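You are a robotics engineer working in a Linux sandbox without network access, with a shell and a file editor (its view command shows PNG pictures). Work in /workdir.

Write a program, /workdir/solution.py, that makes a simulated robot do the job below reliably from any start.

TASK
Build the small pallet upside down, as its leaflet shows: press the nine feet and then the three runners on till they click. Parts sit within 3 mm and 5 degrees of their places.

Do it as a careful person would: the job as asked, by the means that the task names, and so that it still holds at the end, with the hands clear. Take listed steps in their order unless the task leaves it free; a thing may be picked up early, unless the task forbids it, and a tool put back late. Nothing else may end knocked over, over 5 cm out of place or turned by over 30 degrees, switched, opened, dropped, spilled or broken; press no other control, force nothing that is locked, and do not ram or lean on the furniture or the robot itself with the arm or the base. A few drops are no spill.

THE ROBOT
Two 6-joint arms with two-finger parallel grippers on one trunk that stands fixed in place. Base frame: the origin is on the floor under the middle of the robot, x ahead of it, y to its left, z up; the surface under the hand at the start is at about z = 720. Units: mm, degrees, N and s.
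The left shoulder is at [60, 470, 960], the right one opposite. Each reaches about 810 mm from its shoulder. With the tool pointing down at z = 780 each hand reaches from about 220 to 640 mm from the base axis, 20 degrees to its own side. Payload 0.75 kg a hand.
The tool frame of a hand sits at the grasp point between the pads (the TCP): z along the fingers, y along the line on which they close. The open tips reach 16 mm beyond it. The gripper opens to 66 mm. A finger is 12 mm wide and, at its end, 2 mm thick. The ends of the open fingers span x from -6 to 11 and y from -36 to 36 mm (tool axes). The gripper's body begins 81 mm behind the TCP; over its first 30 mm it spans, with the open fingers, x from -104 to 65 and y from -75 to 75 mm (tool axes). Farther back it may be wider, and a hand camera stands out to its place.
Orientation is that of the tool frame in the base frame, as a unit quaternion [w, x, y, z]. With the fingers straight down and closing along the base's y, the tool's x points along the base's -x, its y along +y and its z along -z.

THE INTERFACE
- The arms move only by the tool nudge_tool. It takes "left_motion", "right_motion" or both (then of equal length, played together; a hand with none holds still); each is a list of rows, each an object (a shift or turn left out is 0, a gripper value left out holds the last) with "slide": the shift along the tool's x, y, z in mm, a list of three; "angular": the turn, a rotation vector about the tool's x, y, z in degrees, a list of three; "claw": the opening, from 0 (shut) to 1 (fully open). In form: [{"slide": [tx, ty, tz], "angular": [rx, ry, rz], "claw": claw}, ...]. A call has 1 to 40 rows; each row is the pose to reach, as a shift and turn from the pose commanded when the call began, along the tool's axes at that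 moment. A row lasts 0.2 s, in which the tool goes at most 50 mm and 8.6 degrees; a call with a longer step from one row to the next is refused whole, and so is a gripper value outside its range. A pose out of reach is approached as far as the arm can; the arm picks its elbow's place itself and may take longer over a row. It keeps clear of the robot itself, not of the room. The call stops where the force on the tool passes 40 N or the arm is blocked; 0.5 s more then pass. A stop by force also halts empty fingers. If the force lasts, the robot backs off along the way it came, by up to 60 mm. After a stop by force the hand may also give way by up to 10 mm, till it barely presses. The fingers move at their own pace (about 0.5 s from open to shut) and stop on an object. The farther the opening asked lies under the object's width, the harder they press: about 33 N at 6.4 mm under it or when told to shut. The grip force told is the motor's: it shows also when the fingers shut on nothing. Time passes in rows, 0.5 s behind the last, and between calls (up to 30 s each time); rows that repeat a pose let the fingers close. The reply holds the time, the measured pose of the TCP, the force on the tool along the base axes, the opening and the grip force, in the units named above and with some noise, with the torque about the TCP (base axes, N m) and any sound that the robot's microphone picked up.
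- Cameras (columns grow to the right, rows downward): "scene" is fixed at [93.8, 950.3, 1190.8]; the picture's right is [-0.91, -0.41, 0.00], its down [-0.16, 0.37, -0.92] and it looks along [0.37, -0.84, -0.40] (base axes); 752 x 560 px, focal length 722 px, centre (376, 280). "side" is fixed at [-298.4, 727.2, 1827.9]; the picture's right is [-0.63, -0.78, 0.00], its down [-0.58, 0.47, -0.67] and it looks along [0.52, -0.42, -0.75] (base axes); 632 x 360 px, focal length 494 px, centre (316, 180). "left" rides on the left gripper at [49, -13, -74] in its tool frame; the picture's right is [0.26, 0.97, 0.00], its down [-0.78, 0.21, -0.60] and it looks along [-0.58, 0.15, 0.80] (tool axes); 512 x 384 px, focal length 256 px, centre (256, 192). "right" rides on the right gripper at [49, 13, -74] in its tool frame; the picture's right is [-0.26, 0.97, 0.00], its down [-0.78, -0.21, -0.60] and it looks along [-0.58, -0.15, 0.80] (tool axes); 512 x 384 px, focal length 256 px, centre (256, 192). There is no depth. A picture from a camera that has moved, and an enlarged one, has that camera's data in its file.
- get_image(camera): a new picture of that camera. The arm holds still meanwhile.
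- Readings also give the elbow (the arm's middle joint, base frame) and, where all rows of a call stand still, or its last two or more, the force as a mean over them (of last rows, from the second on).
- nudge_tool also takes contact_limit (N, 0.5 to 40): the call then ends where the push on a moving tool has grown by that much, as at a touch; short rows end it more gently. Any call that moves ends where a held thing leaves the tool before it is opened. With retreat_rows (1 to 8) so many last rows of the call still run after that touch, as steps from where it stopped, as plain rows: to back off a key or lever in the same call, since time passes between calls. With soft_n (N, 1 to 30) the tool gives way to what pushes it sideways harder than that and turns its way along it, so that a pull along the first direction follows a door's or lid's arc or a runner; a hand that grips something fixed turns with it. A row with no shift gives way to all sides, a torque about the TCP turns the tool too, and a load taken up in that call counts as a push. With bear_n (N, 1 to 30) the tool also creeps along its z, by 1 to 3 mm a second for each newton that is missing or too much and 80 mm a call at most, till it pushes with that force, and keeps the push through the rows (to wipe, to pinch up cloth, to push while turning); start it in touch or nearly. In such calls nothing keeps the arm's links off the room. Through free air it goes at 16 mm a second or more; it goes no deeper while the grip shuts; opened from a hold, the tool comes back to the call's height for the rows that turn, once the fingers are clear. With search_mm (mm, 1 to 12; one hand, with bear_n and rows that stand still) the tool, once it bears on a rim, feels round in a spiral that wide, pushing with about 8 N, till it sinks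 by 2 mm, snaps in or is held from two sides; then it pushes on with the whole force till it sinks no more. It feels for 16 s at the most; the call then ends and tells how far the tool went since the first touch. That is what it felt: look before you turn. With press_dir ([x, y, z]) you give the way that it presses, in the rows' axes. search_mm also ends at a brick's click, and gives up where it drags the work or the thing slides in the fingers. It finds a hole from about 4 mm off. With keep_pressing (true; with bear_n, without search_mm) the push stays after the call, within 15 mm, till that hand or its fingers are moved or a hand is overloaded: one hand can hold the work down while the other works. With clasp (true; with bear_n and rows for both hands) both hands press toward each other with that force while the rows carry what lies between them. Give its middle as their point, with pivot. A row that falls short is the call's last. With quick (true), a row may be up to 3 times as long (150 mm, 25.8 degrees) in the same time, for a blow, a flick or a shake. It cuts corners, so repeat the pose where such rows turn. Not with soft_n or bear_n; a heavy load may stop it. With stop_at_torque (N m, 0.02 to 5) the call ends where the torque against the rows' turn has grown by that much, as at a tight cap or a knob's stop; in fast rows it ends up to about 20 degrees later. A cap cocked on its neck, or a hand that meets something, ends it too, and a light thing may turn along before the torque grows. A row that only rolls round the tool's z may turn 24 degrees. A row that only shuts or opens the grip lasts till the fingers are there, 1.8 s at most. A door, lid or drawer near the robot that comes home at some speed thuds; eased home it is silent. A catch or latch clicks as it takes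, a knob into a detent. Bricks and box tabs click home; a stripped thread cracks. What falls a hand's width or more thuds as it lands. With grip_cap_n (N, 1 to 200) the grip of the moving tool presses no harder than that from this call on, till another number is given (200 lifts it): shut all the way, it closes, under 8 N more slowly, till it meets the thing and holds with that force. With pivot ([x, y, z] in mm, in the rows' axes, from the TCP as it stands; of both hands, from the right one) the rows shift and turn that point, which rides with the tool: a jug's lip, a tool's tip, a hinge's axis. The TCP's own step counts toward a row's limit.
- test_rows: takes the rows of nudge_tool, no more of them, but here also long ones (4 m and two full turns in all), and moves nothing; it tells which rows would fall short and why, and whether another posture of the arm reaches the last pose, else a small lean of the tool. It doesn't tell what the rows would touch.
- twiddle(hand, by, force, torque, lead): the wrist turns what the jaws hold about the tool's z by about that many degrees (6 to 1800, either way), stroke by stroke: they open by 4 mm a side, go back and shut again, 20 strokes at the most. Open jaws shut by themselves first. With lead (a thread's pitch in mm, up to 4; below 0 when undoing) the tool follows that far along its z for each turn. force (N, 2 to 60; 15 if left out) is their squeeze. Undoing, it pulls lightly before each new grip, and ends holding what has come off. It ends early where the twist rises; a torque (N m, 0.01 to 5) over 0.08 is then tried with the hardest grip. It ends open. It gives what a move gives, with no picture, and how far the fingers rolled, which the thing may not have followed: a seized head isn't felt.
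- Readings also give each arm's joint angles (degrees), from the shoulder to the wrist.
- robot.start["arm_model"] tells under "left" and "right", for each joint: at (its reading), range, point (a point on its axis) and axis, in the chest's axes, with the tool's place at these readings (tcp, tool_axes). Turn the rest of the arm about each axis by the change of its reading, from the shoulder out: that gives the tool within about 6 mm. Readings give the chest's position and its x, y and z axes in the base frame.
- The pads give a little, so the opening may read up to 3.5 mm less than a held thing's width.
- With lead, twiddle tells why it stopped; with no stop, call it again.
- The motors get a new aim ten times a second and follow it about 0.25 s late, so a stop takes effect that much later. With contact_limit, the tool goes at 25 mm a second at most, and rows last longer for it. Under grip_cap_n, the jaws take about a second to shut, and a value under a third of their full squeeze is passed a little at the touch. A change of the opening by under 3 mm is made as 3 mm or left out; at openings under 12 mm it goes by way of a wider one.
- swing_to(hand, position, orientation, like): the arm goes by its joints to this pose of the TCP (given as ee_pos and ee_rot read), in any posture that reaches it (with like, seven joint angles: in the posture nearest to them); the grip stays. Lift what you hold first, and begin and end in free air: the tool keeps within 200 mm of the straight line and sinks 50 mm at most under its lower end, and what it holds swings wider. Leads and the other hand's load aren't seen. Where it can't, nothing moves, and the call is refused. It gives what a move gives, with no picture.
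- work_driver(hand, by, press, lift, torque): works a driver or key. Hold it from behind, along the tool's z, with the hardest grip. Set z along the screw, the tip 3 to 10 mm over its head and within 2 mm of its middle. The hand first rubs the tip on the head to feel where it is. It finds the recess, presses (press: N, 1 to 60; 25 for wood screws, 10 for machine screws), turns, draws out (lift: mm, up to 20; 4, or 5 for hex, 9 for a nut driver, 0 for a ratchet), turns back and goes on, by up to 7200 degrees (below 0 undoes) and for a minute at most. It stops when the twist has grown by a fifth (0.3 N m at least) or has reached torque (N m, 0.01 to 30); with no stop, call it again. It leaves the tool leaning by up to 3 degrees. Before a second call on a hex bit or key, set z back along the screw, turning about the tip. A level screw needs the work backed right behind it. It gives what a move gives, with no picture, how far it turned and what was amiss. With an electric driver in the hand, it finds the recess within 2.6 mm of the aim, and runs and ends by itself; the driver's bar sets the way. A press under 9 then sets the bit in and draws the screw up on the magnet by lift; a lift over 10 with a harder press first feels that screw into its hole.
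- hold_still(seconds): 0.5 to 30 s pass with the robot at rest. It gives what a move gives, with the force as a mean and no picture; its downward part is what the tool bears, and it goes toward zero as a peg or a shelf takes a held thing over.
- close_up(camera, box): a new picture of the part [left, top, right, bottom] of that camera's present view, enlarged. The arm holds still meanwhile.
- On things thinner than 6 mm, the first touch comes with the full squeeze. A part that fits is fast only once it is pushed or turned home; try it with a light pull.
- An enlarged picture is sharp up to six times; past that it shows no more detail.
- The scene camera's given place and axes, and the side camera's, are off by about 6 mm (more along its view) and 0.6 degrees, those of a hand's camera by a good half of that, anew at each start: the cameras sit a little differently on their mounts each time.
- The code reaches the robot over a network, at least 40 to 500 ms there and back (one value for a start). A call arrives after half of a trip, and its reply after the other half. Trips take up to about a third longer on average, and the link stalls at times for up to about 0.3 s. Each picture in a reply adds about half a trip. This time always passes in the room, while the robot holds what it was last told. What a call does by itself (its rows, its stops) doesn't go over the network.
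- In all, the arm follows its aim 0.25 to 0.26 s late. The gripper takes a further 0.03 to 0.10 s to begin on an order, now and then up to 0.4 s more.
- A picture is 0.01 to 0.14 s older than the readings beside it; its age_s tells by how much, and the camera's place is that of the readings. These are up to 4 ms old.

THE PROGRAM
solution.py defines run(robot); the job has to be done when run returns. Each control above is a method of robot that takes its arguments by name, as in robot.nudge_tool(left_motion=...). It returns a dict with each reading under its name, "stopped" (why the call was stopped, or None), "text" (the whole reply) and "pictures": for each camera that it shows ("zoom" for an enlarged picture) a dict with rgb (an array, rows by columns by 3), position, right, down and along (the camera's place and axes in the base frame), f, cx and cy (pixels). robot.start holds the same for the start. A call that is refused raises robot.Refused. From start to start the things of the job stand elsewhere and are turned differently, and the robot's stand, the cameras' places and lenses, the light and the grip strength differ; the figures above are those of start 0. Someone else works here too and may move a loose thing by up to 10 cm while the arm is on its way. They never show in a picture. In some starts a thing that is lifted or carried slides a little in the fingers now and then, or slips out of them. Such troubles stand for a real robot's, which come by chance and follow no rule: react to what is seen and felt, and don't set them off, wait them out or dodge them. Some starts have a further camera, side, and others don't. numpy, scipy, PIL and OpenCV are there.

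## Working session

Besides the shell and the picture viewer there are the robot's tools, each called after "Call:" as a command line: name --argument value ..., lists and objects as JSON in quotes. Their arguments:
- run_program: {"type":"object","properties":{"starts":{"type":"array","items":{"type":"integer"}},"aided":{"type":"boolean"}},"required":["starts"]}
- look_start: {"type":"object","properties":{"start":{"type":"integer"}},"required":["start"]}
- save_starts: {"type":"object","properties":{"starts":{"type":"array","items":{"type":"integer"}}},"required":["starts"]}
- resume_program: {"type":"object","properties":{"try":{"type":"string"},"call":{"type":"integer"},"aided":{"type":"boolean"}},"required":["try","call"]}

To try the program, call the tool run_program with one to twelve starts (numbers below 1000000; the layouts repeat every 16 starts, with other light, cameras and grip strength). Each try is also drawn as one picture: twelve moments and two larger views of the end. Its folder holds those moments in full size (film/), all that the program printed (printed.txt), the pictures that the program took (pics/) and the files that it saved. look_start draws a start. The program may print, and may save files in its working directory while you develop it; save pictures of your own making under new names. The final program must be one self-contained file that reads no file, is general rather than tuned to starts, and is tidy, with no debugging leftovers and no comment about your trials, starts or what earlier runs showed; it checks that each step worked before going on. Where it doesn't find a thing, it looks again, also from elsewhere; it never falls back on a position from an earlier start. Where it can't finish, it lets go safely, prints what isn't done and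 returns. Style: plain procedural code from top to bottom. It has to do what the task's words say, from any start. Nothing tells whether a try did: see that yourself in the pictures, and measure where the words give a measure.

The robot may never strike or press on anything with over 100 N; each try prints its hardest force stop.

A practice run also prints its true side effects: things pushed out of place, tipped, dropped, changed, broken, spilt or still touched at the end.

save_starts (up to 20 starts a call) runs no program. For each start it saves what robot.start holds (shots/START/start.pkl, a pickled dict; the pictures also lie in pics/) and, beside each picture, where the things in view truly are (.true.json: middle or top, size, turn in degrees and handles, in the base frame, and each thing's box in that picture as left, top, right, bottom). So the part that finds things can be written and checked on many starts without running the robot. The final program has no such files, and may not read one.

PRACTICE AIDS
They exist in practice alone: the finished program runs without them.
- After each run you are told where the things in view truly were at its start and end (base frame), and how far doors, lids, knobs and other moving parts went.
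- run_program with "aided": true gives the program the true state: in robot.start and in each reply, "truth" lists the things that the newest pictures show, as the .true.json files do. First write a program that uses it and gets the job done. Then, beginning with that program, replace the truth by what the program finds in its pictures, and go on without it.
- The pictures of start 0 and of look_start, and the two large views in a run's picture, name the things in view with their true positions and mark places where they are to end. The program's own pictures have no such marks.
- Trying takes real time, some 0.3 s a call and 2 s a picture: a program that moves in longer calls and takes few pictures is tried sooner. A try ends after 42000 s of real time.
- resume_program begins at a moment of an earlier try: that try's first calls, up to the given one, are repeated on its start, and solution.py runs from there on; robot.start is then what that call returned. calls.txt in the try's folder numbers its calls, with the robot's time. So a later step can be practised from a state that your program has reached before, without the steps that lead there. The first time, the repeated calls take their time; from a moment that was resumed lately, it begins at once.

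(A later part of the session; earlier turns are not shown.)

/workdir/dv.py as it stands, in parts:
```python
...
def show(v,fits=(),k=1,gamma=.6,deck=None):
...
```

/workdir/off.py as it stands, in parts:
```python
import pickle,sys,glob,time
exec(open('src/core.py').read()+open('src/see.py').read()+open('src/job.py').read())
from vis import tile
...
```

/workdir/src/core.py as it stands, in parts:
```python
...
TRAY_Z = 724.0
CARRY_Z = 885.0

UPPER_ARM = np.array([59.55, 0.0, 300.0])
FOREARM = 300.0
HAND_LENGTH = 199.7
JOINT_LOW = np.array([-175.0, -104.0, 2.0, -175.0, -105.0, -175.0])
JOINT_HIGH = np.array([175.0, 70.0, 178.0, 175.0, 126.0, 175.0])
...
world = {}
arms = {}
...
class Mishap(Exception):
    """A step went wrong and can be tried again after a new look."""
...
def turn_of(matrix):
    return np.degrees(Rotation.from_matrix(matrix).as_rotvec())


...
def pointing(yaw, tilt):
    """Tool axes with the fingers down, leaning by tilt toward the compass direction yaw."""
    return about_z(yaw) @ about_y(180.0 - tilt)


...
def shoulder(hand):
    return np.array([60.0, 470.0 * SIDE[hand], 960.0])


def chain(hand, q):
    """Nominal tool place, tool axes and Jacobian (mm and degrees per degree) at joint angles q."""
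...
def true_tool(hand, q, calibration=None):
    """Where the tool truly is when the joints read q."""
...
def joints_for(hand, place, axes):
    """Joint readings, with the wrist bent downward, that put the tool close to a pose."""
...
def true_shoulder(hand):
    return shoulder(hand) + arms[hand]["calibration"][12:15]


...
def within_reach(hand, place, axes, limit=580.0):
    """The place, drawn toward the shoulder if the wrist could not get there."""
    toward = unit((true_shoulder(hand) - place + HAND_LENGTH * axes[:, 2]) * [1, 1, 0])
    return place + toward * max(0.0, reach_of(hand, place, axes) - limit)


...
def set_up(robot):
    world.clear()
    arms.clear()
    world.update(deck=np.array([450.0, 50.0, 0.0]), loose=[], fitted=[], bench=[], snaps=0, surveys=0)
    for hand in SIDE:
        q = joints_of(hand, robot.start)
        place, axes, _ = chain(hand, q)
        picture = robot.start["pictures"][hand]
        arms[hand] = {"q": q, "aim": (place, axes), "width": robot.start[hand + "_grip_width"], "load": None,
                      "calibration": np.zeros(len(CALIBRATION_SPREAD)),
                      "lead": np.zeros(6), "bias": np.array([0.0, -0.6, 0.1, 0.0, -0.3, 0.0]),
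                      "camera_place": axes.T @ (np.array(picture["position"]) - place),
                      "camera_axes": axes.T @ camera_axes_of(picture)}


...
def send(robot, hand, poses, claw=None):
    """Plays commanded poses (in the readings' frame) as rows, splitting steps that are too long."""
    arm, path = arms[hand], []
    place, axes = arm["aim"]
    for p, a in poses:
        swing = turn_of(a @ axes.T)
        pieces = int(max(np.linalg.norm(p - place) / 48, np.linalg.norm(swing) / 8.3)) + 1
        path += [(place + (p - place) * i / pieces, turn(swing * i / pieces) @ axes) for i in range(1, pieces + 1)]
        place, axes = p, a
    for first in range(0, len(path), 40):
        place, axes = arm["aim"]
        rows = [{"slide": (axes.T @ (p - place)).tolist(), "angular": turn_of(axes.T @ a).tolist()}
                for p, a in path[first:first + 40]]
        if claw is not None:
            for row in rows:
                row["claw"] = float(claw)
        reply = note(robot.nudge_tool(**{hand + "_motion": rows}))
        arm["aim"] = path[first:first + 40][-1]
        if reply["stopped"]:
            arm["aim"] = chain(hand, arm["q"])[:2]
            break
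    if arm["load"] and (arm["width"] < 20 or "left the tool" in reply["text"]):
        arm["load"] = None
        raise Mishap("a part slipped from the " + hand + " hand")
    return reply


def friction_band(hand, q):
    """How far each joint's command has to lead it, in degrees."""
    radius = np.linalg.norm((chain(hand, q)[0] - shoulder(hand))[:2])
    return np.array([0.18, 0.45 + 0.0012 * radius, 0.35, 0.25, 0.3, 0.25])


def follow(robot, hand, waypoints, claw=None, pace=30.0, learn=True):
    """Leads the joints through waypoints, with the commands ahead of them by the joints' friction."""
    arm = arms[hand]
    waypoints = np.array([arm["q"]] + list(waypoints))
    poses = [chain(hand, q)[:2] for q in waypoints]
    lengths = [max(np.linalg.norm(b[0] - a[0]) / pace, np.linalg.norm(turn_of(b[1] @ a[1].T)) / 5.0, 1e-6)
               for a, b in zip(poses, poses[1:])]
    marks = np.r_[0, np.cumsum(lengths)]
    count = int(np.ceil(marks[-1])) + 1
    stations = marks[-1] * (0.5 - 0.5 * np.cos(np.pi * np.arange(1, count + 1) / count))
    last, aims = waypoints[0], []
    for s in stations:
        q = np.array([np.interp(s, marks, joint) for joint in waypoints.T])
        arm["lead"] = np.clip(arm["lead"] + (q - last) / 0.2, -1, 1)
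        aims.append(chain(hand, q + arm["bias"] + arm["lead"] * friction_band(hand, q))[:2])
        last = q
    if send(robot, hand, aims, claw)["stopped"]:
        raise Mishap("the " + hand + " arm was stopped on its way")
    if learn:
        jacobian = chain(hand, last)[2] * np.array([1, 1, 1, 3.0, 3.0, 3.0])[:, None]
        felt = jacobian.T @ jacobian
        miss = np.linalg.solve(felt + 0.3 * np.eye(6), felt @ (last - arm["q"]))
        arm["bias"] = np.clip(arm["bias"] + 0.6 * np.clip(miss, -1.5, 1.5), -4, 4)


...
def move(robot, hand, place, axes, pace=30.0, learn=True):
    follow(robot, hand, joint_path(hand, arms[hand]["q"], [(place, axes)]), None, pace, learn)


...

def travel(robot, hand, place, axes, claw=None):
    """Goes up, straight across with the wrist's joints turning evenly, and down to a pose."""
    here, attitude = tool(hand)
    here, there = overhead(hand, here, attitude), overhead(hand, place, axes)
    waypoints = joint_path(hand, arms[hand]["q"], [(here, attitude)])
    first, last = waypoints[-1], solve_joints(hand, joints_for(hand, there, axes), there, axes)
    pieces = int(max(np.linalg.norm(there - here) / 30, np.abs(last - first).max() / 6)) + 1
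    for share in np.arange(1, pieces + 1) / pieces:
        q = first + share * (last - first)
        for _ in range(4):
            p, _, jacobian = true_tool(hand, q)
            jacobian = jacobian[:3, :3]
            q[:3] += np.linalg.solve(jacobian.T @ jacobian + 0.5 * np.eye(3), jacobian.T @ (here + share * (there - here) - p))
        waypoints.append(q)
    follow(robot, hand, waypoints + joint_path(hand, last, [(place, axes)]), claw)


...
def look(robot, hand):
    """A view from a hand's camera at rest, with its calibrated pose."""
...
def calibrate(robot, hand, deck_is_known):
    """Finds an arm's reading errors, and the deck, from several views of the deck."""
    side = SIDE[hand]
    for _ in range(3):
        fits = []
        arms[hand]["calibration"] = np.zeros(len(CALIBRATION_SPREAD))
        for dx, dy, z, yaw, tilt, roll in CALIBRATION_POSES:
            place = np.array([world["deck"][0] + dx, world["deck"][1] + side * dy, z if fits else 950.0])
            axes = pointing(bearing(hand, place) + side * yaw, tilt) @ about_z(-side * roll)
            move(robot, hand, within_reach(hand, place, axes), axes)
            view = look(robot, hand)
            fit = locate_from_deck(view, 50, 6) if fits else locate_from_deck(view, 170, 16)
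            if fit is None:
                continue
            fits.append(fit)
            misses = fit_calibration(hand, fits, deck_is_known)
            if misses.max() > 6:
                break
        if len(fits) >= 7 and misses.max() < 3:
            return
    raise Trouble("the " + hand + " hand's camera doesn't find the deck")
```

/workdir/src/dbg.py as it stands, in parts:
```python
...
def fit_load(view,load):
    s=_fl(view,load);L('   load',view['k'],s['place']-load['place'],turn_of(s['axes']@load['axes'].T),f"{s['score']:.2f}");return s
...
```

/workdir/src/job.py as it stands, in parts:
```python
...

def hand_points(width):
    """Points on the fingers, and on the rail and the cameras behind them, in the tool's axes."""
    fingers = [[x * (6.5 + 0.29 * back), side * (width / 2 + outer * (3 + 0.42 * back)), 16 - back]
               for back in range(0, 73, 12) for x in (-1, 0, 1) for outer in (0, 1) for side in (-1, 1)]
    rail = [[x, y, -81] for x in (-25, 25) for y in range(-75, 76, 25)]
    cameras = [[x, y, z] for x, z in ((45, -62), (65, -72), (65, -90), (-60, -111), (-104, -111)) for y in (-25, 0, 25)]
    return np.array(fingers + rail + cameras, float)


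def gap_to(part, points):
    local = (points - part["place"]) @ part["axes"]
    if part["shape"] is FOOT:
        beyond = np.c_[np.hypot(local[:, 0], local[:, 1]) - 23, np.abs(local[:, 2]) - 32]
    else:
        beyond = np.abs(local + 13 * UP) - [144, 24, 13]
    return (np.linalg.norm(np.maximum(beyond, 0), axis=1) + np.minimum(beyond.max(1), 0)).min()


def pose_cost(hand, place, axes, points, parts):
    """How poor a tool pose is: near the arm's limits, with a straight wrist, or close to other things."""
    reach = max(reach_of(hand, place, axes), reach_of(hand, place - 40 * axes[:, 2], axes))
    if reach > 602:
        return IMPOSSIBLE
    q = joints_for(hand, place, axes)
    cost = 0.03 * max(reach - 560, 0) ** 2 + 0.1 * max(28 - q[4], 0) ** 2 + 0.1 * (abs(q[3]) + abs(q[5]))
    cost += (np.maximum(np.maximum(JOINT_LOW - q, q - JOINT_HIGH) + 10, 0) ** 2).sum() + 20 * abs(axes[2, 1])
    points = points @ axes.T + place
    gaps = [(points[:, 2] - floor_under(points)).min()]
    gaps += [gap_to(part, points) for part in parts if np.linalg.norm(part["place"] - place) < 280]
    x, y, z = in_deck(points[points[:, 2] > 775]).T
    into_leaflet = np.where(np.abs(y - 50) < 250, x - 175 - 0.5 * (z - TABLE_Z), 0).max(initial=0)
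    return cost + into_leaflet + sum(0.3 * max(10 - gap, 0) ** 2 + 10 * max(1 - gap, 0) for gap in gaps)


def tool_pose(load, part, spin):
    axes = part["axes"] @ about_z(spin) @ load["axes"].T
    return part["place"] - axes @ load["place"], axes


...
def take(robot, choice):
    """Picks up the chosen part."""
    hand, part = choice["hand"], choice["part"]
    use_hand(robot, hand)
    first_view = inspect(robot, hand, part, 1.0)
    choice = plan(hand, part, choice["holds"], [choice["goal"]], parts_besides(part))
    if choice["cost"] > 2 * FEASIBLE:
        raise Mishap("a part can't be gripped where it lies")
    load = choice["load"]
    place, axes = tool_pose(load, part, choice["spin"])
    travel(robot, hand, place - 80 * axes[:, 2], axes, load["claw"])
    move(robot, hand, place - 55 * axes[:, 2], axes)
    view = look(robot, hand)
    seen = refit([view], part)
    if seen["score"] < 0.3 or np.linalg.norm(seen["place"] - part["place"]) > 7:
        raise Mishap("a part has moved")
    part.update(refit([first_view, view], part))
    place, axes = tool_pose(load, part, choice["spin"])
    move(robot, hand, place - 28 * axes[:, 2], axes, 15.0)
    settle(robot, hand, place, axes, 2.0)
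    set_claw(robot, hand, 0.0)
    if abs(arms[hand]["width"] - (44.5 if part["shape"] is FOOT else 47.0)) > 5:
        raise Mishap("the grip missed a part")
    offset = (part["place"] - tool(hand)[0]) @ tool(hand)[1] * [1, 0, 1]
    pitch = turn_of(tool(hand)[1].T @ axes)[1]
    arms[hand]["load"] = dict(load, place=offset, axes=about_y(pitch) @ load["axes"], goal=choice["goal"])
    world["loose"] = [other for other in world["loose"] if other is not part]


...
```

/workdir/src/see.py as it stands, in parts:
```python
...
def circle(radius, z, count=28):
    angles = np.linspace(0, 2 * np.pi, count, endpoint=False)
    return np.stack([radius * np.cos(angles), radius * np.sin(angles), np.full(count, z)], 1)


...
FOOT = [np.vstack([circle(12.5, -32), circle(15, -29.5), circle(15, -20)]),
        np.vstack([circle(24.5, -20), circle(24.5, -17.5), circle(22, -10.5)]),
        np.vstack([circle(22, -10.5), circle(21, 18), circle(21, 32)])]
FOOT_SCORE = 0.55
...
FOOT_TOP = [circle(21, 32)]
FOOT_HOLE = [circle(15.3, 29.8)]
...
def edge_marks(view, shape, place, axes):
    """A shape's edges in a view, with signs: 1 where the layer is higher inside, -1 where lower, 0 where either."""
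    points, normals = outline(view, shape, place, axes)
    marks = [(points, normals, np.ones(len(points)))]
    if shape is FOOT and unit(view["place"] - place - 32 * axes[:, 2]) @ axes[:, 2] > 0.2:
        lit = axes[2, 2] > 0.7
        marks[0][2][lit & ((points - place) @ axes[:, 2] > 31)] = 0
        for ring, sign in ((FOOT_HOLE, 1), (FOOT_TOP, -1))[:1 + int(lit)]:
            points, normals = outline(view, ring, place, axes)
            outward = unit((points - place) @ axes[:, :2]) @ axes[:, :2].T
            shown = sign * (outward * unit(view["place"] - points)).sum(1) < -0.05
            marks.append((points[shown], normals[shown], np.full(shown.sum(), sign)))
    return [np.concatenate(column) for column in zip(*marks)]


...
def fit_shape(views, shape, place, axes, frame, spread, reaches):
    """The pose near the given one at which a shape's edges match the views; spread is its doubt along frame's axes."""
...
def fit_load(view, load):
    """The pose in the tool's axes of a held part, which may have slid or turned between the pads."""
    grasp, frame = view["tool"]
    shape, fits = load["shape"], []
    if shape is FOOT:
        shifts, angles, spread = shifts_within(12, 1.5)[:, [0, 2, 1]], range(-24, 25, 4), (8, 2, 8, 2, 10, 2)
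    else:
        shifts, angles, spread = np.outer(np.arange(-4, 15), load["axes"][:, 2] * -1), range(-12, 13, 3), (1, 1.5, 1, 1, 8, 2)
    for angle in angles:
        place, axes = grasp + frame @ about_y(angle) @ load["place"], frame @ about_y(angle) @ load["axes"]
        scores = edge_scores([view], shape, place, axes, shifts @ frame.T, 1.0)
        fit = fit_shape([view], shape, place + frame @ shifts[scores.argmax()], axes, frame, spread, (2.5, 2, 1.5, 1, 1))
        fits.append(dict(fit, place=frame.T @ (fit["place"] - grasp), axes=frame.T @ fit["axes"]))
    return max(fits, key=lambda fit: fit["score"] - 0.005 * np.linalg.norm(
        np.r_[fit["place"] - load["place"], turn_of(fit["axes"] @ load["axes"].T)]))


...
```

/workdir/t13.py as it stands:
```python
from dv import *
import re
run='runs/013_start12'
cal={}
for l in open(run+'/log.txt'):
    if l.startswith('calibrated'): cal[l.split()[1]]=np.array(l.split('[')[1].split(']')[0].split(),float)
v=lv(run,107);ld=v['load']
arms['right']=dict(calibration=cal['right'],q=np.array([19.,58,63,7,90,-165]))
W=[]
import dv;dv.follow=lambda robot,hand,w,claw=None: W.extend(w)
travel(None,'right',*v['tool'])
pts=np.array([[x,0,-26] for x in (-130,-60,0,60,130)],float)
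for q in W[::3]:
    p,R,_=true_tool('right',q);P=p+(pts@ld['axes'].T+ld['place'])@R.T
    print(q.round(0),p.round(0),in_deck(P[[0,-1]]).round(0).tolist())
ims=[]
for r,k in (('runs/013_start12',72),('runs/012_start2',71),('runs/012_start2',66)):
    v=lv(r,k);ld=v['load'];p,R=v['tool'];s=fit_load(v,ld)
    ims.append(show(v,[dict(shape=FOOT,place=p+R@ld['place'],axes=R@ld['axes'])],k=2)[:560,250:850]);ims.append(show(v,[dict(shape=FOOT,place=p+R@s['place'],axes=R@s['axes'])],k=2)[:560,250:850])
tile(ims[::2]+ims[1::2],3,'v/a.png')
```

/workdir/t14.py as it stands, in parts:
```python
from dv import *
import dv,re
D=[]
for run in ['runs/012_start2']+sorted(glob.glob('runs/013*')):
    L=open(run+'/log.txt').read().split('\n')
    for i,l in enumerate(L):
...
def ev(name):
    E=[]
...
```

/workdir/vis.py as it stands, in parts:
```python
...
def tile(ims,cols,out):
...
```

```bash
cd /workdir && grep -B7 -A5 MISHAP runs/013_start10/log.txt runs/013_start11/log.txt -h | cut -c1-220; grep -h "out of reach" runs/013_start1[012]/log.txt | head; cat > src/exp6.py <<'EOF'


def run(robot):
    set_up(robot)
    hand='left';p0,R0=arms[hand]['aim'];first=True
    for yaw,tilt,z in ((0,50,750),(0,50,885),(-50,50,885),(-90,50,885),(50,50,885),(0,10,885),(0,-15,950)):
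        for y in (560,470,330,200,50):
            out=[]
            for wx in (260,220,190,160,130,100):
                R=pointing(yaw,tilt);w=np.array([wx,y,z-HAND_LENGTH*R[2,2]]);p=w+HAND_LENGTH*R[:,2]
                r=robot.test_rows(left_motion=[{"slide":(R0.T@(p-p0)).tolist(),"angular":turn_of(R0.T@R).tolist()}])
                t=r['text']
                if first: print(t);first=False
                out.append('body' if 'body' in t else 'joint' if 'at its end' in t else 'short' if 'short by' in t else 'ok')
            print(yaw,tilt,z,y,out)
EOF
cat src/core.py src/see.py src/exp6.py > solution.py
```

```text
t=195.4 call~117 SEAT 1 right [450.8  83.5 762. ] -> [118.4   0.  766. ] seat=True cost 87 tilt 50 cpu 0.5
   inspect 37 [ 1.9  1.  -1.3] 0.79 TRUE-est [-1.7 -1.   1.3] tilt 0 yaw 10.6 deckerr [-0.2 -0.1 -0.1]
   refit [38] [-0.1  1.4  0.9] 0.49
   refit [37, 38] [-0.4 -0.2  0.6] 0.73
   settle 1 [-0.5 -0.4 -2.5 -0.3  0.  -0. ] q [ 49.  60.  61.  58.  27. -84.] reach 549
   took 43.9 [12.   0.   6.8]
      >> 127 ['stopped in row 5 (right hand): the held thing left the tool; the commanded pose is now the measured one']
!!! MISHAP a part slipped from the right hand call~ 127 view 38 t 215.5
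survey views 39 45 expected 8 ['[522. 324. 758.] t0 0.87', '[524. 248. 756.] t0 0.85', '[611. 324. 757.] t0 0.80', '[522. 400. 758.] t0 0.80', '[451.  78. 762.] t0 0.76', '[434. 399. 758.] t0 0.74', '[611. 400. 757.] t0 
t=236.0 call~142 SEAT 1 right [450.9  78.2 761.7] -> [118.4   0.  766. ] seat=True cost 88 tilt 50 cpu 0.5
   inspect 45 [ 0.8  2.  -1.3] 0.76 TRUE-est [-1.6 -0.8  1.7] tilt 0 yaw 6.6 deckerr [-0.2 -0.1 -0.1]
   refit [46] [-0.4  1.7 -1.4] 0.47
   refit [45, 46] [-0.8 -0.4  0.9] 0.77
--
t=145.2 call~71 SEAT 0 right [403.7  30.3 762. ] -> [ 118.4 -168.   766. ] seat=True cost 8 tilt 15 cpu 0.1
   inspect 28 [ 1.2 -0.6 -0.3] 0.78 TRUE-est [ 0.2 -0.5  0.3] tilt 0 yaw -3.4 deckerr [ 0.3 -0.   0. ]
   refit [29] [ 0.  -0.6  0.4] 0.76
   refit [28, 29] [-0.1 -0.4  0.4] 0.83
   settle 1 [ 0.2 -0.2  0.2  0.2  0.4 -0.2] q [55. 55. 56.  2. 52.  5.] reach 559
   took 44.5 [ 5.3  0.  13.2]
      >> 81 ['stopped in row 7 (right hand): the held thing left the tool; the commanded pose is now the measured one']
!!! MISHAP a part slipped from the right hand call~ 81 view 29 t 166.2
   deck True [ 0.4 -0.3 -0. ] (401, 154, 0.99)
survey views 30 40 expected 9 ['[386. 317. 758.] t0 0.88', '[405.  28. 762.] t0 0.87', '[474. 240. 756.] t0 0.85', '[474. 316. 757.] t0 0.85', '[475. 392. 757.] t0 0.83', '[562. 315. 757.] t0 0.81', '[386. 393. 757.] t0 
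t=207.8 call~104 SEAT 0 right [404.6  28.1 761.9] -> [ 118.4 -168.   766. ] seat=True cost 8 tilt 15 cpu 0.1
   inspect 40 [ 0.   1.1 -0.3] 0.78 TRUE-est [0.5 0.  0.4] tilt 0 yaw -3.4 deckerr [-0.1  0.2  0.1]
   refit [41] [ 0.  -0.4  0.6] 0.79
--
   deck True [0.5 0.3 0. ] (127, 27, 0.99)
   settle 1 [-1.1 -0.4 -0.2  0.1 -0.  -0.4] q [51. 53. 54. -4. 49.  2.] reach 564
   load 71 [ 0.1  0.1 -0.1] [-0.1 -0.3  0.2] 0.76
   deck True [-0.3 -0.   0. ] (98, 9, 0.92)
   settle 1 [ 0.2  1.5 -2.   0.3  0.4  0.2] q [51. 55. 54. -4. 48.  3.] reach 564
   lined TRUE-est [ 1.4 -0.9 -0. ] tilt 1 yaw 11.6 deckerr [ 0.5  0.7 -0.5]
   press steps 2 h 8.9 before [ 2.  -0.6  9.  -0.1 -0.4  0.2] after [ 2.8 -1.9  8.8 -0.3 -0.5 -0.1]
!!! MISHAP a part doesn't go down into its place call~ 260 view 71 t 478.7
   load 72 [-0.2 -0.1 -0.1] [-0.2  3.8  0.1] 0.71
   deck True [ 0.8 -0.9 -0. ] (132, 33, 0.96)
   settle 1 [ 1.6 -0.5  2.9 -0.3 -0.5 -0. ] q [51. 51. 60. -4. 42.  3.] reach 553
   load 73 [ 0.1  0.1 -0.1] [ 0.2 -0.7  0. ] 0.79
   deck True [-0.2  0.2  0. ] (103, 16, 0.95)
```

Call:
run_program --starts '[5]' --aided true

```text
start 5: the program ran to its end; ended at 10 s after 210 calls; force stops 0; side effects: none; picture: runs/014_start5/film.png
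truly, at the start (base frame, mm): pallet deck middle [445.0, 80.0, 733.0], turned -90.0 degrees; pallet foot middle [331.0, 511.0, 756.0], turned -91.0 degrees; pallet foot middle [330.0, 435.0, 756.0], turned -91.0 degrees; pallet foot middle [328.0, 359.0, 756.0], turned -91.0 degrees; pallet foot middle [419.0, 509.0, 756.0], turned -91.0 degrees; pallet foot middle [418.0, 433.0, 756.0], turned -91.0 degrees; pallet foot middle [416.0, 357.0, 756.0], turned -91.0 degrees; pallet foot middle [516.0, 476.0, 747.0], turned -101.0 degrees; pallet foot middle [506.0, 431.0, 756.0], turned -91.0 degrees; pallet foot middle [600.0, 364.0, 743.0], turned -63.0 degrees; pallet runner middle [425.0, -202.0, 737.0], turned -91.0 degrees; pallet runner middle [423.0, -280.0, 737.0], turned -91.0 degrees; pallet runner middle [421.0, -358.0, 737.0], turned -91.0 degrees; foot tray middle [418.0, 433.0, 725.0], turned -91.0 degrees; runner tray middle [423.0, -280.0, 724.0], turned -91.0 degrees; pallet leaflet middle [740.0, 114.0, 853.0], turned -89.0 degrees
truly, at the end (base frame, mm): pallet deck middle [445.0, 80.0, 733.0], turned -90.0 degrees; pallet foot middle [331.0, 511.0, 756.0], turned -91.0 degrees; pallet foot middle [330.0, 435.0, 756.0], turned -91.0 degrees; pallet foot middle [328.0, 359.0, 756.0], turned -91.0 degrees; pallet foot middle [419.0, 509.0, 756.0], turned -91.0 degrees; pallet foot middle [418.0, 433.0, 756.0], turned -91.0 degrees; pallet foot middle [416.0, 357.0, 756.0], turned -91.0 degrees; pallet foot middle [516.0, 476.0, 747.0], turned -101.0 degrees; pallet foot middle [506.0, 431.0, 756.0], turned -91.0 degrees; pallet foot middle [600.0, 364.0, 743.0], turned -63.0 degrees; pallet runner middle [425.0, -202.0, 737.0], turned -91.0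 degrees; pallet runner middle [423.0, -280.0, 737.0], turned -91.0 degrees; pallet runner middle [421.0, -358.0, 737.0], turned -91.0 degrees; foot tray middle [418.0, 433.0, 725.0], turned -91.0 degrees; runner tray middle [423.0, -280.0, 724.0], turned -91.0 degrees; pallet leaflet middle [740.0, 114.0, 853.0], turned -89.0 degrees
left hand would fall short: row 1 (row 1: the arm can't take that pose from this posture; short by 122.0 mm and 17.0 degrees; another posture of the arm reaches the last pose)
0 50 750 560 ['short', 'short', 'short', 'short', 'short', 'short']
0 50 750 470 ['short', 'short', 'short', 'short', 'short', 'short']
0 50 750 330 ['ok', 'joint', 'joint', 'joint', 'joint', 'joint']
0 50 750 200 ['ok', 'ok', 'ok', 'body', 'body', 'body']
0 50 750 50 ['ok', 'ok', 'ok', 'body', 'body', 'body']
0 50 885 560 ['ok', 'ok', 'ok', 'ok', 'ok', 'ok']
0 50 885 470 ['short', 'short', 'short', 'short', 'short', 'body']
0 50 885 330 ['ok', 'ok', 'ok', 'ok', 'ok', 'ok']
0 50 885 200 ['ok', 'ok', 'ok', 'ok', 'ok', 'ok']
0 50 885 50 ['ok', 'ok', 'ok', 'ok', 'ok', 'ok']
-50 50 885 560 ['ok', 'ok', 'ok', 'ok', 'body', 'body']
-50 50 885 470 ['ok', 'ok', 'ok', 'ok', 'body', 'body']
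-50 50 885 330 ['short', 'short', 'short', 'short', 'short', 'ok']
-50 50 885 200 ['short', 'ok', 'ok', 'ok', 'ok', 'ok']
-50 50 885 50 ['ok', 'ok', 'ok', 'ok', 'ok', 'ok']
-90 50 885 560 ['ok', 'ok', 'body', 'body', 'body', 'body']
-90 50 885 470 ['ok', 'ok', 'ok', 'body', 'body', 'body']
-90 50 885 330 ['ok', 'ok', 'ok', 'ok', 'ok', 'ok']
-90 50 885 200 ['ok', 'ok', 'ok', 'ok', 'ok', 'ok']
-90 50 885 50 ['ok', 'ok', 'ok', 'ok', 'ok', 'ok']
50 50 885 560 ['ok', 'ok', 'ok', 'ok', 'short', 'ok']
50 50 885 470 ['ok', 'ok', 'ok', 'ok', 'body', 'body']
50 50 885 330 ['ok', 'ok', 'ok', 'ok', 'body', 'body']
50 50 885 200 ['ok', 'ok', 'ok', 'ok', 'ok', 'ok']
50 50 885 50 ['ok', 'ok', 'ok', 'ok', 'ok', 'ok']
0 10 885 560 ['ok', 'ok', 'ok', 'ok', 'body', 'body']
0 10 885 470 ['ok', 'ok', 'ok', 'ok', 'body', 'body']
0 10 885 330 ['ok', 'ok', 'ok', 'ok', 'ok', 'ok']
0 10 885 200 ['ok', 'ok', 'ok', 'ok', 'ok', 'ok']
0 10 885 50 ['ok', 'ok', 'ok', 'ok', 'ok', 'ok']
0 -15 950 560 ['ok', 'ok', 'ok', 'ok', 'body', 'body']
0 -15 950 470 ['ok', 'ok', 'ok', 'body', 'body', 'body']
0 -15 950 330 ['ok', 'ok', 'ok', 'ok', 'ok', 'ok']
0 -15 950 200 ['ok', 'ok', 'ok', 'ok', 'ok', 'ok']
0 -15 950 50 ['ok', 'ok', 'ok', 'ok', 'ok', 'ok']
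```

```bash
cd /workdir && python - <<'EOF'
def rep(t,a,b):
    assert t.count(a)==1,(t.count(a),a); return t.replace(a,b)
c=open('src/core.py').read()
c=rep(c,'''        if reply["stopped"]:
            arm["aim"] = chain(hand, arm["q"])[:2]
            break
''','''        if reply["stopped"]:
            arm["aim"] = chain(hand, arm["q"])[:2]
            break
        if "out of reach" in reply["text"]:
            arm["aim"] = chain(hand, command_for(hand, arm["q"]))[:2]
            reply = dict(reply, stopped="out of reach")
            break
''')
c=rep(c,'''def friction_band(hand, q):
    """How far each joint's command has to lead it, in degrees."""
    radius = np.linalg.norm((chain(hand, q)[0] - shoulder(hand))[:2])
    return np.array([0.18, 0.45 + 0.0012 * radius, 0.35, 0.25, 0.3, 0.25])
''','''def command_for(hand, q):
    """The joint command that brings the joints to q against their sag and friction."""
    radius = np.linalg.norm((chain(hand, q)[0] - shoulder(hand))[:2])
    return q + arms[hand]["bias"] + arms[hand]["lead"] * [0.18, 0.45 + 0.0012 * radius, 0.35, 0.25, 0.3, 0.25]
''')
c=rep(c,'''aims.append(chain(hand, q + arm["bias"] + arm["lead"] * friction_band(hand, q))[:2])''','''aims.append(chain(hand, command_for(hand, q))[:2])''')
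c=rep(c,'''    if send(robot, hand, aims, claw)["stopped"]:
        raise Mishap("the " + hand + " arm was stopped on its way")
''','''    if send(robot, hand, aims, claw)["stopped"]:
        raise Mishap("the " + hand + " arm was stopped on its way")
    if np.linalg.norm(chain(hand, arm["q"])[0] - poses[-1][0]) > 40:
        arm["aim"] = chain(hand, command_for(hand, arm["q"]))[:2]
        raise Mishap("the " + hand + " arm didn't get to its aim")
''')
c=rep(c,'''def travel(robot, hand, place, axes, claw=None):
    """Goes up, straight across with the wrist's joints turning evenly, and down to a pose."""
''','''def hand_points(width):
    """Points on the fingers, and on the rail and the cameras behind them, in the tool's axes."""
    fingers = [[x * (6.5 + 0.29 * back), side * (width / 2 + outer * (3 + 0.42 * back)), 16 - back]
               for back in range(0, 73, 12) for x in (-1, 0, 1) for outer in (0, 1) for side in (-1, 1)]
    rail = [[x, y, -81] for x in (-25, 25) for y in range(-75, 76, 25)]
    cameras = [[x, y, z] for x, z in ((45, -62), (65, -72), (65, -90), (-60, -111), (-104, -111)) for y in (-25, 0, 25)]
    return np.array(fingers + rail + cameras, float)


def travel(robot, hand, place, axes, claw=None):
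    """Goes up, across with the wrist's joints turning evenly and all that it carries kept high, and down to a pose."""
    load, carried = arms[hand]["load"], hand_points(66)
    if load:
        carried = np.vstack([carried, np.vstack(load["shape"]) @ load["axes"].T + load["place"]])
''')
c=rep(c,'''        for _ in range(4):
            p, _, jacobian = true_tool(hand, q)
            jacobian = jacobian[:3, :3]
            q[:3] += np.linalg.solve(jacobian.T @ jacobian + 0.5 * np.eye(3), jacobian.T @ (here + share * (there - here) - p))
''','''        for _ in range(8):
            p, a, jacobian = true_tool(hand, q)
            jacobian, target = jacobian[:3, :3], here + share * (there - here)
            target[2] = max(target[2], CLEAR_Z - (carried @ a[2]).min())
            q[:3] += np.linalg.solve(jacobian.T @ jacobian + 0.5 * np.eye(3), jacobian.T @ (target - p))
            q[2] = max(q[2], 25.0)
''')
c=rep(c,'CARRY_Z = 885.0\n','CARRY_Z = 885.0\nCLEAR_Z = 838.0\n')
c=rep(c,'''            move(robot, hand, within_reach(hand, place, axes), axes)
            view = look(robot, hand)
''','''            try:
                move(robot, hand, within_reach(hand, place, axes), axes)
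            except Mishap as mishap:
                print("looking from where the hand is:", mishap)
            view = look(robot, hand)
''')
c=rep(c,'bench=[], snaps=0','bench=[], failed=[], snaps=0')
open('src/core.py','w').write(c)

s=open('src/see.py').read()
s=rep(s,'circle(21, 18), circle(21, 32)])]','circle(21, 18), circle(21, 31), circle(20, 32)])]')
s=rep(s,'''        for ring, sign in ((FOOT_HOLE, 1), (FOOT_TOP, -1))[:1 + int(lit)]:''','''        in_the_open = lit and np.linalg.norm(view["place"] - place - 32 * axes[:, 2]) > 105
        for ring, sign in ((FOOT_HOLE, 1), (FOOT_TOP, -1))[:1 + int(in_the_open)]:''')
s=rep(s,'((points - place) @ axes[:, 2] > 31)','((points - place) @ axes[:, 2] > 30.5)')
s=rep(s,'''    return max(fits, key=lambda fit: fit["score"] - 0.005 * np.linalg.norm(
        np.r_[fit["place"] - load["place"], turn_of(fit["axes"] @ load["axes"].T)]))
''','''    slid = max(fits, key=lambda fit: fit["score"] - 0.005 * np.linalg.norm(
        np.r_[fit["place"] - place, turn_of(fit["axes"] @ axes.T)]))
    kept = fit_shape([view], shape, place, axes, frame, np.minimum(spread, (2, 2, 2, 1, 0.5, 1)), (2.5, 2, 1.5, 1, 1))
    best = slid if slid["score"] > kept["score"] + 0.04 else kept
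    return dict(best, place=frame.T @ (best["place"] - grasp), axes=frame.T @ best["axes"])
''')
s=rep(s,'''        fit = fit_shape([view], shape, place + frame @ shifts[scores.argmax()], axes, frame, spread, (2.5, 2, 1.5, 1, 1))
        fits.append(dict(fit, place=frame.T @ (fit["place"] - grasp), axes=frame.T @ fit["axes"]))
''','''        fits.append(fit_shape([view], shape, place + frame @ shifts[scores.argmax()], axes, frame, spread, (2.5, 2, 1.5, 1, 1)))
    place, axes = grasp + frame @ load["place"], frame @ load["axes"]
''')
open('src/see.py','w').write(s)

j=open('src/job.py').read()
i=j.index('def hand_points');k=j.index('def gap_to');j=j[:i]+j[k:]
j=rep(j,'''    q = joints_for(hand, place, axes)
    cost = 0.03 * max(reach - 560, 0) ** 2 + 0.1 * max(28 - q[4], 0) ** 2 + 0.1 * (abs(q[3]) + abs(q[5]))
    cost += (np.maximum(np.maximum(JOINT_LOW - q, q - JOINT_HIGH) + 10, 0) ** 2).sum() + 20 * abs(axes[2, 1])
''','''    q, drawn_back = joints_for(hand, place, axes), joints_for(hand, place - 80 * axes[:, 2], axes)
    wrist = place - (HAND_LENGTH + 80) * axes[:, 2] - true_shoulder(hand)
    cost = 0.03 * max(reach - 560, 0) ** 2 + 0.05 * max(240 - np.hypot(*wrist[:2]), 140 - wrist[0], 0) ** 2
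    cost += 0.1 * max(28 - q[4], 0) ** 2 + 0.1 * (abs(q[3]) + abs(q[5])) + 20 * abs(axes[2, 1])
    cost += (np.maximum(np.maximum(JOINT_LOW - q, q - JOINT_HIGH) + 10, 0) ** 2).sum()
    cost += (np.maximum(np.maximum(JOINT_LOW - drawn_back, drawn_back - JOINT_HIGH) + 6, 0) ** 2).sum()
    cost += 0.5 * max(np.abs(q - drawn_back)[3:].max() - 30, 0)
    cost += sum(60 for p, a in world["failed"] if np.linalg.norm(p - place) < 25 and np.trace(a.T @ axes) > 2.9)
''')
j=rep(j,'''    place, axes = tool_pose(load, part, choice["spin"])
    travel(robot, hand, place - 80 * axes[:, 2], axes, load["claw"])
''','''    place, axes = tool_pose(load, part, choice["spin"])
    world["failed"].append((place, axes))
    travel(robot, hand, place - 80 * axes[:, 2], axes, load["claw"])
''')
j=rep(j,'''        raise Mishap("the grip missed a part")
''','''        raise Mishap("the grip missed a part")
    world["failed"].pop()
''')
open('src/job.py','w').write(j)
EOF
sed -i 's/world.update(deck=D\[.deck.\],loose=\[\],fitted=\[\],bench=\[\])/world.update(deck=D["deck"],loose=[],fitted=[],bench=[],failed=[])/' off.py
python - <<'EOF'
import sys;sys.argv=['x']
exec(open('/workdir/t14.py').read().split("if __name__")[0]);ev('new')
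EOF
python t13.py; cat t9.py
```

```text
58
new med [-0.41 -0.09 -0.42 -0.08 -0.01  0.03  0.77] mad [0.7  0.2  0.55 0.16 0.02 0.05 0.02]
[-6.9 -2.  -1.  -0.1 -0.1 -0.1 -0.1 -0.1 -0.1 -0.  -0.  -0.  -0.  -0.  -0.  -0.  -0.  -0.  -0.  -0.  -0.  -0.  -0.  -0.  -0.  -0.  -0.  -0.  -0.  -0.  -0.  -0.  -0.
 -0.  -0.  -0.  -0.  -0.  -0.  -0.  -0.  -0.   0.   0.   0.   0.   0.   0.   0.   0.   0.   0.   0.   0.   0.   0.   0.   0.1]
exec(open('off.py').read())
np.set_printoptions(precision=0)
LY=pickle.load(open('found.pkl','rb'))
for s in map(int,sys.argv[1:]):
    V=load(s);d=world['deck'];print('LAYOUT',s,d)
    world['loose']=[dict(f,shape=FOOT) for f in LY[s] if f['score']>.56];note_bench()
    seats = [goal_at(FOOT, [x, y, FOOT_SEAT_Z], np.eye(3), True, seat=True) for x, y in SOCKETS]
    seats += [goal_at(RUNNER, [0, y, RUNNER_SEAT_Z], np.eye(3), True, seat=True) for y in (COLUMN_Y, 0, -COLUMN_Y)]
    for n,seat in enumerate(seats):
        if n==9: world['loose']=find_runners(V[9:11],d[:2]+[0,-350],260,220)
        for k in range(6):
            t=time.time();c=next_move(seat);h=c['hand'];g=c['goal'];o=parts_besides(c['part'])
            p,R=tool_pose(c['load'],c['part'],c['spin']);c2,sp=best_spin(h,c['load'],part_at(g),o);p2,R2=tool_pose(c['load'],part_at(g),sp)
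            print(n,h[0],c['part']['place'],'->',g['place'],f"cost {c['cost']:.0f} ang {np.degrees(np.arccos(-c['load']['axes'][2,2])):.0f}",c['load']['place'],f"slope {np.degrees(np.arcsin(R[2,1])):.0f}",joints_for(h,p,R)[3:],int(reach_of(h,p,R)),'|',joints_for(h,p2,R2)[3:],int(reach_of(h,p2,R2)),f'{c2:.0f} {time.time()-t:.1f}s')
            world['loose']=[x for x in world['loose'] if x is not c['part']]
            if g['seat']: world['fitted'].append(g);break
            world['loose'].append(part_at(g))Traceback (most recent call last):
  File "/workdir/t13.py", line 11, in <module>
    travel(None,'right',*v['tool'])
    ~~~~~~^^^^^^^^^^^^^^^^^^^^^^^^^
  File "<string>", line 519, in travel
KeyError: 'load'
```

```bash
cd /workdir && sed -i "s/q=np.array(\[19.,58,63,7,90,-165\]))/q=np.array([19.,58,63,7,90,-165]),load=ld)/" t13.py && python t13.py; cat > /tmp/x.py <<'EOF'
import sys;sys.path.insert(0,'/workdir')
exec(open('/workdir/t14.py').read().split("if __name__")[0])
ims=[]
for v,t in D:
    ld=v['load'];s=fit_load(v,ld);e=turn_of(s['axes']@ld['axes'].T)
    if abs(e[1])>.9:
        p,R=v['tool'];print(v['k'],e,s['place']-ld['place'],s['score'],t)
        ims.append(show(v,[dict(shape=FOOT,place=p+R@s['place'],axes=R@s['axes'])],k=2)[:660,200:850])
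tile(ims,3,'v/a.png')
EOF
python /tmp/x.py; python t9.py 10 12 5 | cut -c1-170
```

```text
[  19.   55.   64.    7.   92. -165.] [ 474. -298.  768.] [[90.0, -271.0, 743.0], [-170.0, -273.0, 743.0]]
[  19.   48.   63.    7.  100. -163.] [ 474. -298.  838.] [[90.0, -271.0, 814.0], [-170.0, -273.0, 813.0]]
[  21.   44.   60.    6.  105. -156.] [ 473. -288.  885.] [[90.0, -270.0, 865.0], [-169.0, -257.0, 856.0]]
[  25.   43.   61.    3.  101. -139.] [ 472. -261.  885.] [[86.0, -267.0, 881.0], [-163.0, -209.0, 838.0]]
[  29.   40.   61.    0.   98. -121.] [ 470. -233.  904.] [[75.0, -262.0, 922.0], [-148.0, -162.0, 834.0]]
[  34.   37.   62.   -3.   94. -103.] [ 469. -206.  927.] [[55.0, -254.0, 964.0], [-124.0, -116.0, 836.0]]
[ 38.  35.  61.  -6.  91. -85.] [ 467. -178.  941.] [[28.0, -243.0, 991.0], [-94.0, -72.0, 837.0]]
[ 41.  35.  61.  -9.  87. -67.] [ 466. -151.  946.] [[-3.0, -227.0, 1002.0], [-61.0, -34.0, 838.0]]
[ 45.  35.  60. -12.  84. -49.] [ 464. -123.  945.] [[-35.0, -205.0, 998.0], [-28.0, -0.0, 838.0]]
[ 48.  37.  59. -15.  80. -31.] [462. -96. 937.] [[-67.0, -176.0, 983.0], [4.0, 27.0, 837.0]]
[ 51.  40.  57. -18.  76. -13.] [461. -68. 924.] [[-95.0, -142.0, 958.0], [33.0, 49.0, 836.0]]
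[ 54.  43.  55. -21.  73.   5.] [459. -41. 907.] [[-120.0, -101.0, 927.0], [57.0, 65.0, 835.0]]
[ 56.  47.  53. -24.  69.  23.] [458. -13. 888.] [[-139.0, -55.0, 892.0], [77.0, 77.0, 833.0]]
[ 58.  49.  50. -27.  66.  41.] [456.  14. 885.] [[-152.0, -5.0, 872.0], [90.0, 85.0, 847.0]]
[ 60.  51.  47. -30.  62.  59.] [454.  42. 885.] [[-159.0, 49.0, 860.0], [98.0, 91.0, 861.0]]
58
89 [-1.16 -6.85  0.14] [ 1.34 -0.64 -3.43] 0.7676737321066768 1
66 [-0.23 -1.01  0.14] [1.44 0.05 3.57] 0.789987099658689 1
100 [ 0.58 -1.97 -0.82] [ 2.52  0.32 -1.69] 0.7106869936700841 1
LAYOUT 10 [509. -22.  -0.]
0 l [435. 247. 757.] -> [-59.  63. 762.] cost 35 ang 10 [ 2.  0. 14.] slope -0 [  8.  30. -26.] 403 | [ 2. 53. -3.] 545 0 0.7s
0 r [450.  42. 762.] -> [ 118. -168.  766.] cost 12 ang 25 [ 6.  0. 13.] slope 0 [-6. 42.  2.] 560 | [-1. 39. -8.] 547 1 0.1s
1 l [434. 323. 758.] -> [-59. 105. 762.] cost 112 ang 10 [ 2.  0. 14.] slope -0 [ 11.  28. -40.] 372 | [-0. 47.  5.] 515 1 0.7s
1 r [451.  84. 762.] -> [118.   0. 766.] cost 87 ang 50 [11.  0.  9.] slope 0 [-66.  27.  79.] 547 | [ 1. 16. -8.] 573 52 0.6s
2 l [434. 399. 758.] -> [118. 168. 766.] cost 29 ang 30 [ 7.  0. 12.] slope -0 [-31.  55. 136.] 411 | [ 2. 33. -1.] 555 0 0.1s
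3 l [524. 248. 756.] -> [-59.  63. 762.] cost 39 ang 10 [ 2.  0. 14.] slope 0 [  7.  42. -31.] 482 | [ 2. 53. -3.] 545 0 0.7s
3 r [450.  42. 762.] -> [   0. -168.  766.] cost 16 ang 25 [ 6.  0. 13.] slope 0 [-6. 42.  2.] 560 | [-7. 22.  3.] 444 5 0.1s
4 l [523. 324. 757.] -> [  0.   0. 766.] cost 28 ang 30 [ 7.  0. 12.] slope -0 [-47.  32.  96.] 424 | [ 4. 36. -5.] 566 2 0.1s
5 l [522. 400. 757.] -> [  0. 168. 766.] cost 5 ang 10 [ 2.  0. 14.] slope 0 [ 2. 33. -2.] 432 | [-0. 48.  6.] 520 1 0.1s
6 l [611. 325. 756.] -> [-59.  63. 762.] cost 48 ang 10 [ 2.  0. 14.] slope 0 [  8.  54. -41.] 542 | [ 2. 53. -3.] 545 0 0.8s
6 r [450.  42. 762.] -> [-118. -168.  766.] cost 24 ang 25 [ 6.  0. 13.] slope 0 [-6. 42.  2.] 560 | [-47.  28.  84.] 374 13 0.2s
7 l [611. 401. 756.] -> [-118.    0.  766.] cost 5 ang 10 [ 2.  0. 14.] slope 0 [ 2. 47. -4.] 520 | [-0. 56.  6.] 557 1 0.1s
8 l [721. 364. 743.] -> [450. 325. 747.] cost 88 ang 70 [ 8.  0. 13.] slope 20 [  -7.   34. -120.] 563 | [18. 65. 33.] 478 5 0.6s
8 l [450. 325. 747.] -> [521. 326. 756.] cost 25 ang 50 [6. 0. 5.] slope 0 [26. 86. 29.] 524 | [-44.  80. 132.] 529 18 0.1s
8 l [521. 326. 756.] -> [-118.  168.  766.] cost 5 ang 10 [ 2.  0. 14.] slope 0 [ 2. 35. -4.] 448 | [-0. 34.  5.] 428 1 0.1s
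9 r [ 553. -312.  750.] -> [-34.  72. 768.] cost 159 ang 36 [-11.   0.   5.] slope -0 [-81.  21. 105.] 411 | [-40.  50.  66.] 578 58 0.9s
9 l [475.  50. 768.] -> [  0. 168. 812.] cost 31 ang 12 [-12.   0.  -0.] slope 0 [-11.  59.  64.] 561 | [-8. 51. 44.] 513 7 0.0s
10 r [ 538. -390.  751.] -> [  0.   0. 812.] cost 49 ang 20 [-24.   0.   5.] slope -0 [-28.  20.  44.] 399 | [-21.  64.  55.] 575 15 0.4s
11 r [ 524. -468.  750.] -> [   0. -168.  812.] cost 15 ang 12 [-1.  0. -3.] slope 0 [-9. 29. 13.] 422 | [-13.  50.  37.] 496 7 0.0s
LAYOUT 12 [496. -26.   1.]
0 l [393. 249. 757.] -> [-59.  63. 762.] cost 32 ang 10 [ 2.  0. 14.] slope -0 [  9.  28. -24.] 367 | [ 2. 54. -0.] 539 0 0.7s
0 r [436.  36. 762.] -> [ 118. -168.  766.] cost 9 ang 20 [ 5.  0. 13.] slope 0 [-3. 48.  4.] 558 | [ 0. 46. -6.] 547 1 0.1s
1 l [393. 325. 757.] -> [-59. 105. 762.] cost 69 ang 10 [ 2.  0. 14.] slope 0 [ 14.  25. -39.] 332 | [ 3. 48. -4.] 508 1 0.7s
1 r [435.  78. 762.] -> [118.   0. 766.] cost 43 ang 45 [10.  0. 10.] slope 0 [ 52.  28. -73.] 537 | [ 3. 20. -6.] 566 12 0.7s
2 l [392. 400. 757.] -> [118. 168. 766.] cost 27 ang 25 [ 6.  0. 13.] slope -0 [-32.  46. 132.] 352 | [ 1. 41.  2.] 557 0 0.1s
3 l [481. 249. 757.] -> [-59.  63. 762.] cost 32 ang 10 [ 2.  0. 14.] slope 0 [  9.  38. -29.] 443 | [ 2. 54. -0.] 539 0 0.7s
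3 r [436.  36. 762.] -> [   0. -168.  766.] cost 9 ang 20 [ 5.  0. 13.] slope 0 [-3. 48.  4.] 558 | [-3. 28.  3.] 443 1 0.1s
4 l [481. 325. 757.] -> [  0.   0. 766.] cost 28 ang 30 [ 7.  0. 12.] slope -0 [-42.  45. 114.] 420 | [ 3. 36. -1.] 560 0 0.1s
5 l [480. 401. 757.] -> [  0. 168. 766.] cost 5 ang 10 [ 2.  0. 14.] slope 0 [ 2. 30. -1.] 391 | [ 3. 48. -3.] 509 1 0.1s
6 l [568. 402. 757.] -> [-59.  63. 762.] cost 40 ang 10 [ 2.  0. 14.] slope 0 [ 10.  45. -40.] 484 | [ 2. 54. -0.] 539 0 0.8s
6 r [436.  36. 762.] -> [-118. -168.  766.] cost 15 ang 15 [ 4.  0. 14.] slope 0 [-3. 58.  4.] 574 | [-2. 24.  0.] 364 2 0.2s
7 l [566. 340. 747.] -> [405. 327. 747.] cost 25 ang 90 [8. 0. 2.] slope -0 [ 6. 63. 53.] 535 | [ 2. 41. -7.] 392 1 0.4s
7 l [405. 327. 747.] -> [476. 327. 756.] cost 21 ang 50 [6. 0. 5.] slope 0 [-2. 94. -4.] 521 | [-32.  93. 144.] 535 18 0.1s
7 l [476. 327. 756.] -> [-118.    0.  766.] cost 5 ang 10 [ 2.  0. 14.] slope 0 [ 3. 32. -2.] 404 | [ 2. 58. -2.] 555 0 0.1s
8 l [702. 198. 743.] -> [405. 327. 747.] cost 224 ang 90 [ 8.  0. 10.] slope 40 [ -3.  22. -90.] 564 | [ 2. 42. -7.] 392 1 0.3s
8 l [405. 327. 747.] -> [476. 327. 756.] cost 21 ang 50 [6. 0. 5.] slope 0 [-2. 94. -4.] 521 | [-32.  93. 144.] 535 18 0.1s
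8 l [476. 327. 756.] -> [-118.  168.  766.] cost 5 ang 10 [ 2.  0. 14.] slope 0 [ 3. 32. -2.] 404 | [ 3. 36. -4.] 421 1 0.1s
9 r [ 464. -298.  750.] -> [-34.  72. 768.] cost 112 ang 32 [-12.   0.   4.] slope -0 [   8.   90. -165.] 545 | [-34.  50.  67.] 567 18 0.4s
9 l [460.  45. 768.] -> [  0. 168. 812.] cost 32 ang 12 [-12.   0.  -0.] slope 0 [-10.  61.  67.] 556 | [-8. 52. 47.] 504 7 0.0s
10 r [ 464. -376.  750.] -> [  0.   0. 812.] cost 40 ang 12 [-24.   0.   2.] slope -0 [-11.  20.  23.] 346 | [-12.  69.  53.] 574 13 0.4s
11 r [ 464. -455.  751.] -> [   0. -168.  812.] cost 18 ang 12 [-1.  0. -3.] slope 0 [-3. 21.  3.] 357 | [-11.  48.  40.] 479 7 0.0s
LAYOUT 5 [454.  90.   1.]
0 l [333. 366. 758.] -> [ -59. -105.  762.] cost 42 ang 10 [ 2.  0. 14.] slope -0 [-18.  26.  86.] 276 | [ 4. 58. -4.] 557 1 0.8s
0 r [397. -16. 762.] -> [ 118. -168.  766.] cost 12 ang 25 [ 6.  0. 13.] slope 0 [-0. 28.  9.] 471 | [ 6. 44. -3.] 554 1 0.1s
1 l [333. 442. 757.] -> [118.   0. 766.] cost 27 ang 20 [ 5.  0. 13.] slope -0 [-32.  35. 131.] 278 | [ 5. 51. -3.] 568 3 0.1s
2 l [333. 518. 757.] -> [118. 168. 766.] cost 16 ang 10 [ 2.  0. 14.] slope -0 [-18.  27.  97.] 267 | [ 3. 51.  4.] 516 1 0.1s
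3 l [421. 366. 757.] -> [   0. -168.  766.] cost 33 ang 35 [ 8.  0. 11.] slope -0 [-20.  74. 151.] 453 | [-3. 32. 11.] 563 2 0.1s
4 l [421. 442. 758.] -> [  0.   0. 766.] cost 12 ang 10 [ 2.  0. 14.] slope -0 [-10.  27.  49.] 334 | [ 2. 50.  6.] 513 1 0.1s
5 l [421. 518. 757.] -> [  0. 168. 766.] cost 7 ang 10 [ 2.  0. 14.] slope 0 [ 3. 24.  3.] 329 | [ 4. 35. -1.] 410 0 0.1s
6 l [509. 442. 756.] -> [-118. -168.  766.] cost 19 ang 15 [ 4.  0. 14.] slope -0 [-17.  46.  95.] 438 | [ 2. 56.  6.] 565 2 0.1s
7 l [520. 487. 746.] -> [416. 442. 756.] cost 38 ang 50 [6. 0. 5.] slope 0 [149.  28.  16.] 326 | [-15.  94. 162.] 494 18 0.1s
7 l [416. 442. 756.] -> [-118.    0.  766.] cost 8 ang 10 [ 2.  0. 14.] slope 0 [ 2. 23.  7.] 322 | [ 2. 38.  7.] 437 1 0.1s
8 l [605. 375. 743.] -> [416. 442. 747.] cost 37 ang 90 [8. 0. 6.] slope -0 [  1.  67. -68.] 559 | [ 4. 40.  4.] 375 1 0.5s
8 l [416. 442. 747.] -> [416. 442. 756.] cost 21 ang 50 [6. 0. 5.] slope 0 [ 6. 92.  3.] 505 | [-15.  94. 162.] 494 18 0.1s
8 l [416. 442. 756.] -> [-118.  168.  766.] cost 10 ang 10 [ 2.  0. 14.] slope 0 [ 2. 23.  7.] 322 | [ 4. 24. -1.] 312 2 0.1s
9 r [ 438. -191.  750.] -> [-34. -84. 768.] cost 63 ang 12 [-1.  0. -3.] slope 0 [-11.  36.  54.] 428 | [-8. 64. 63.] 563 12 0.5s
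9 l [421.   5. 768.] -> [  0. 168. 812.] cost 24 ang 12 [-1.  0. -3.] slope 0 [-8. 63. 62.] 564 | [-7. 39. 40.] 411 7 0.0s
10 r [ 438. -270.  750.] -> [-34. -84. 768.] cost 64 ang 12 [-1.  0. -3.] slope -0 [-11.  29.  46.] 382 | [-8. 64. 63.] 563 12 0.5s
10 l [421.   5. 768.] -> [  0.   0. 812.] cost 25 ang 12 [-1.  0. -3.] slope 0 [-8. 63. 62.] 564 | [-7. 57. 54.] 521 8 0.0s
11 r [ 438. -349.  750.] -> [   0. -168.  812.] cost 20 ang 12 [-1.  0. -3.] slope 0 [-8. 23. 33.] 348 | [-7. 59. 55.] 521 8 0.0s
```

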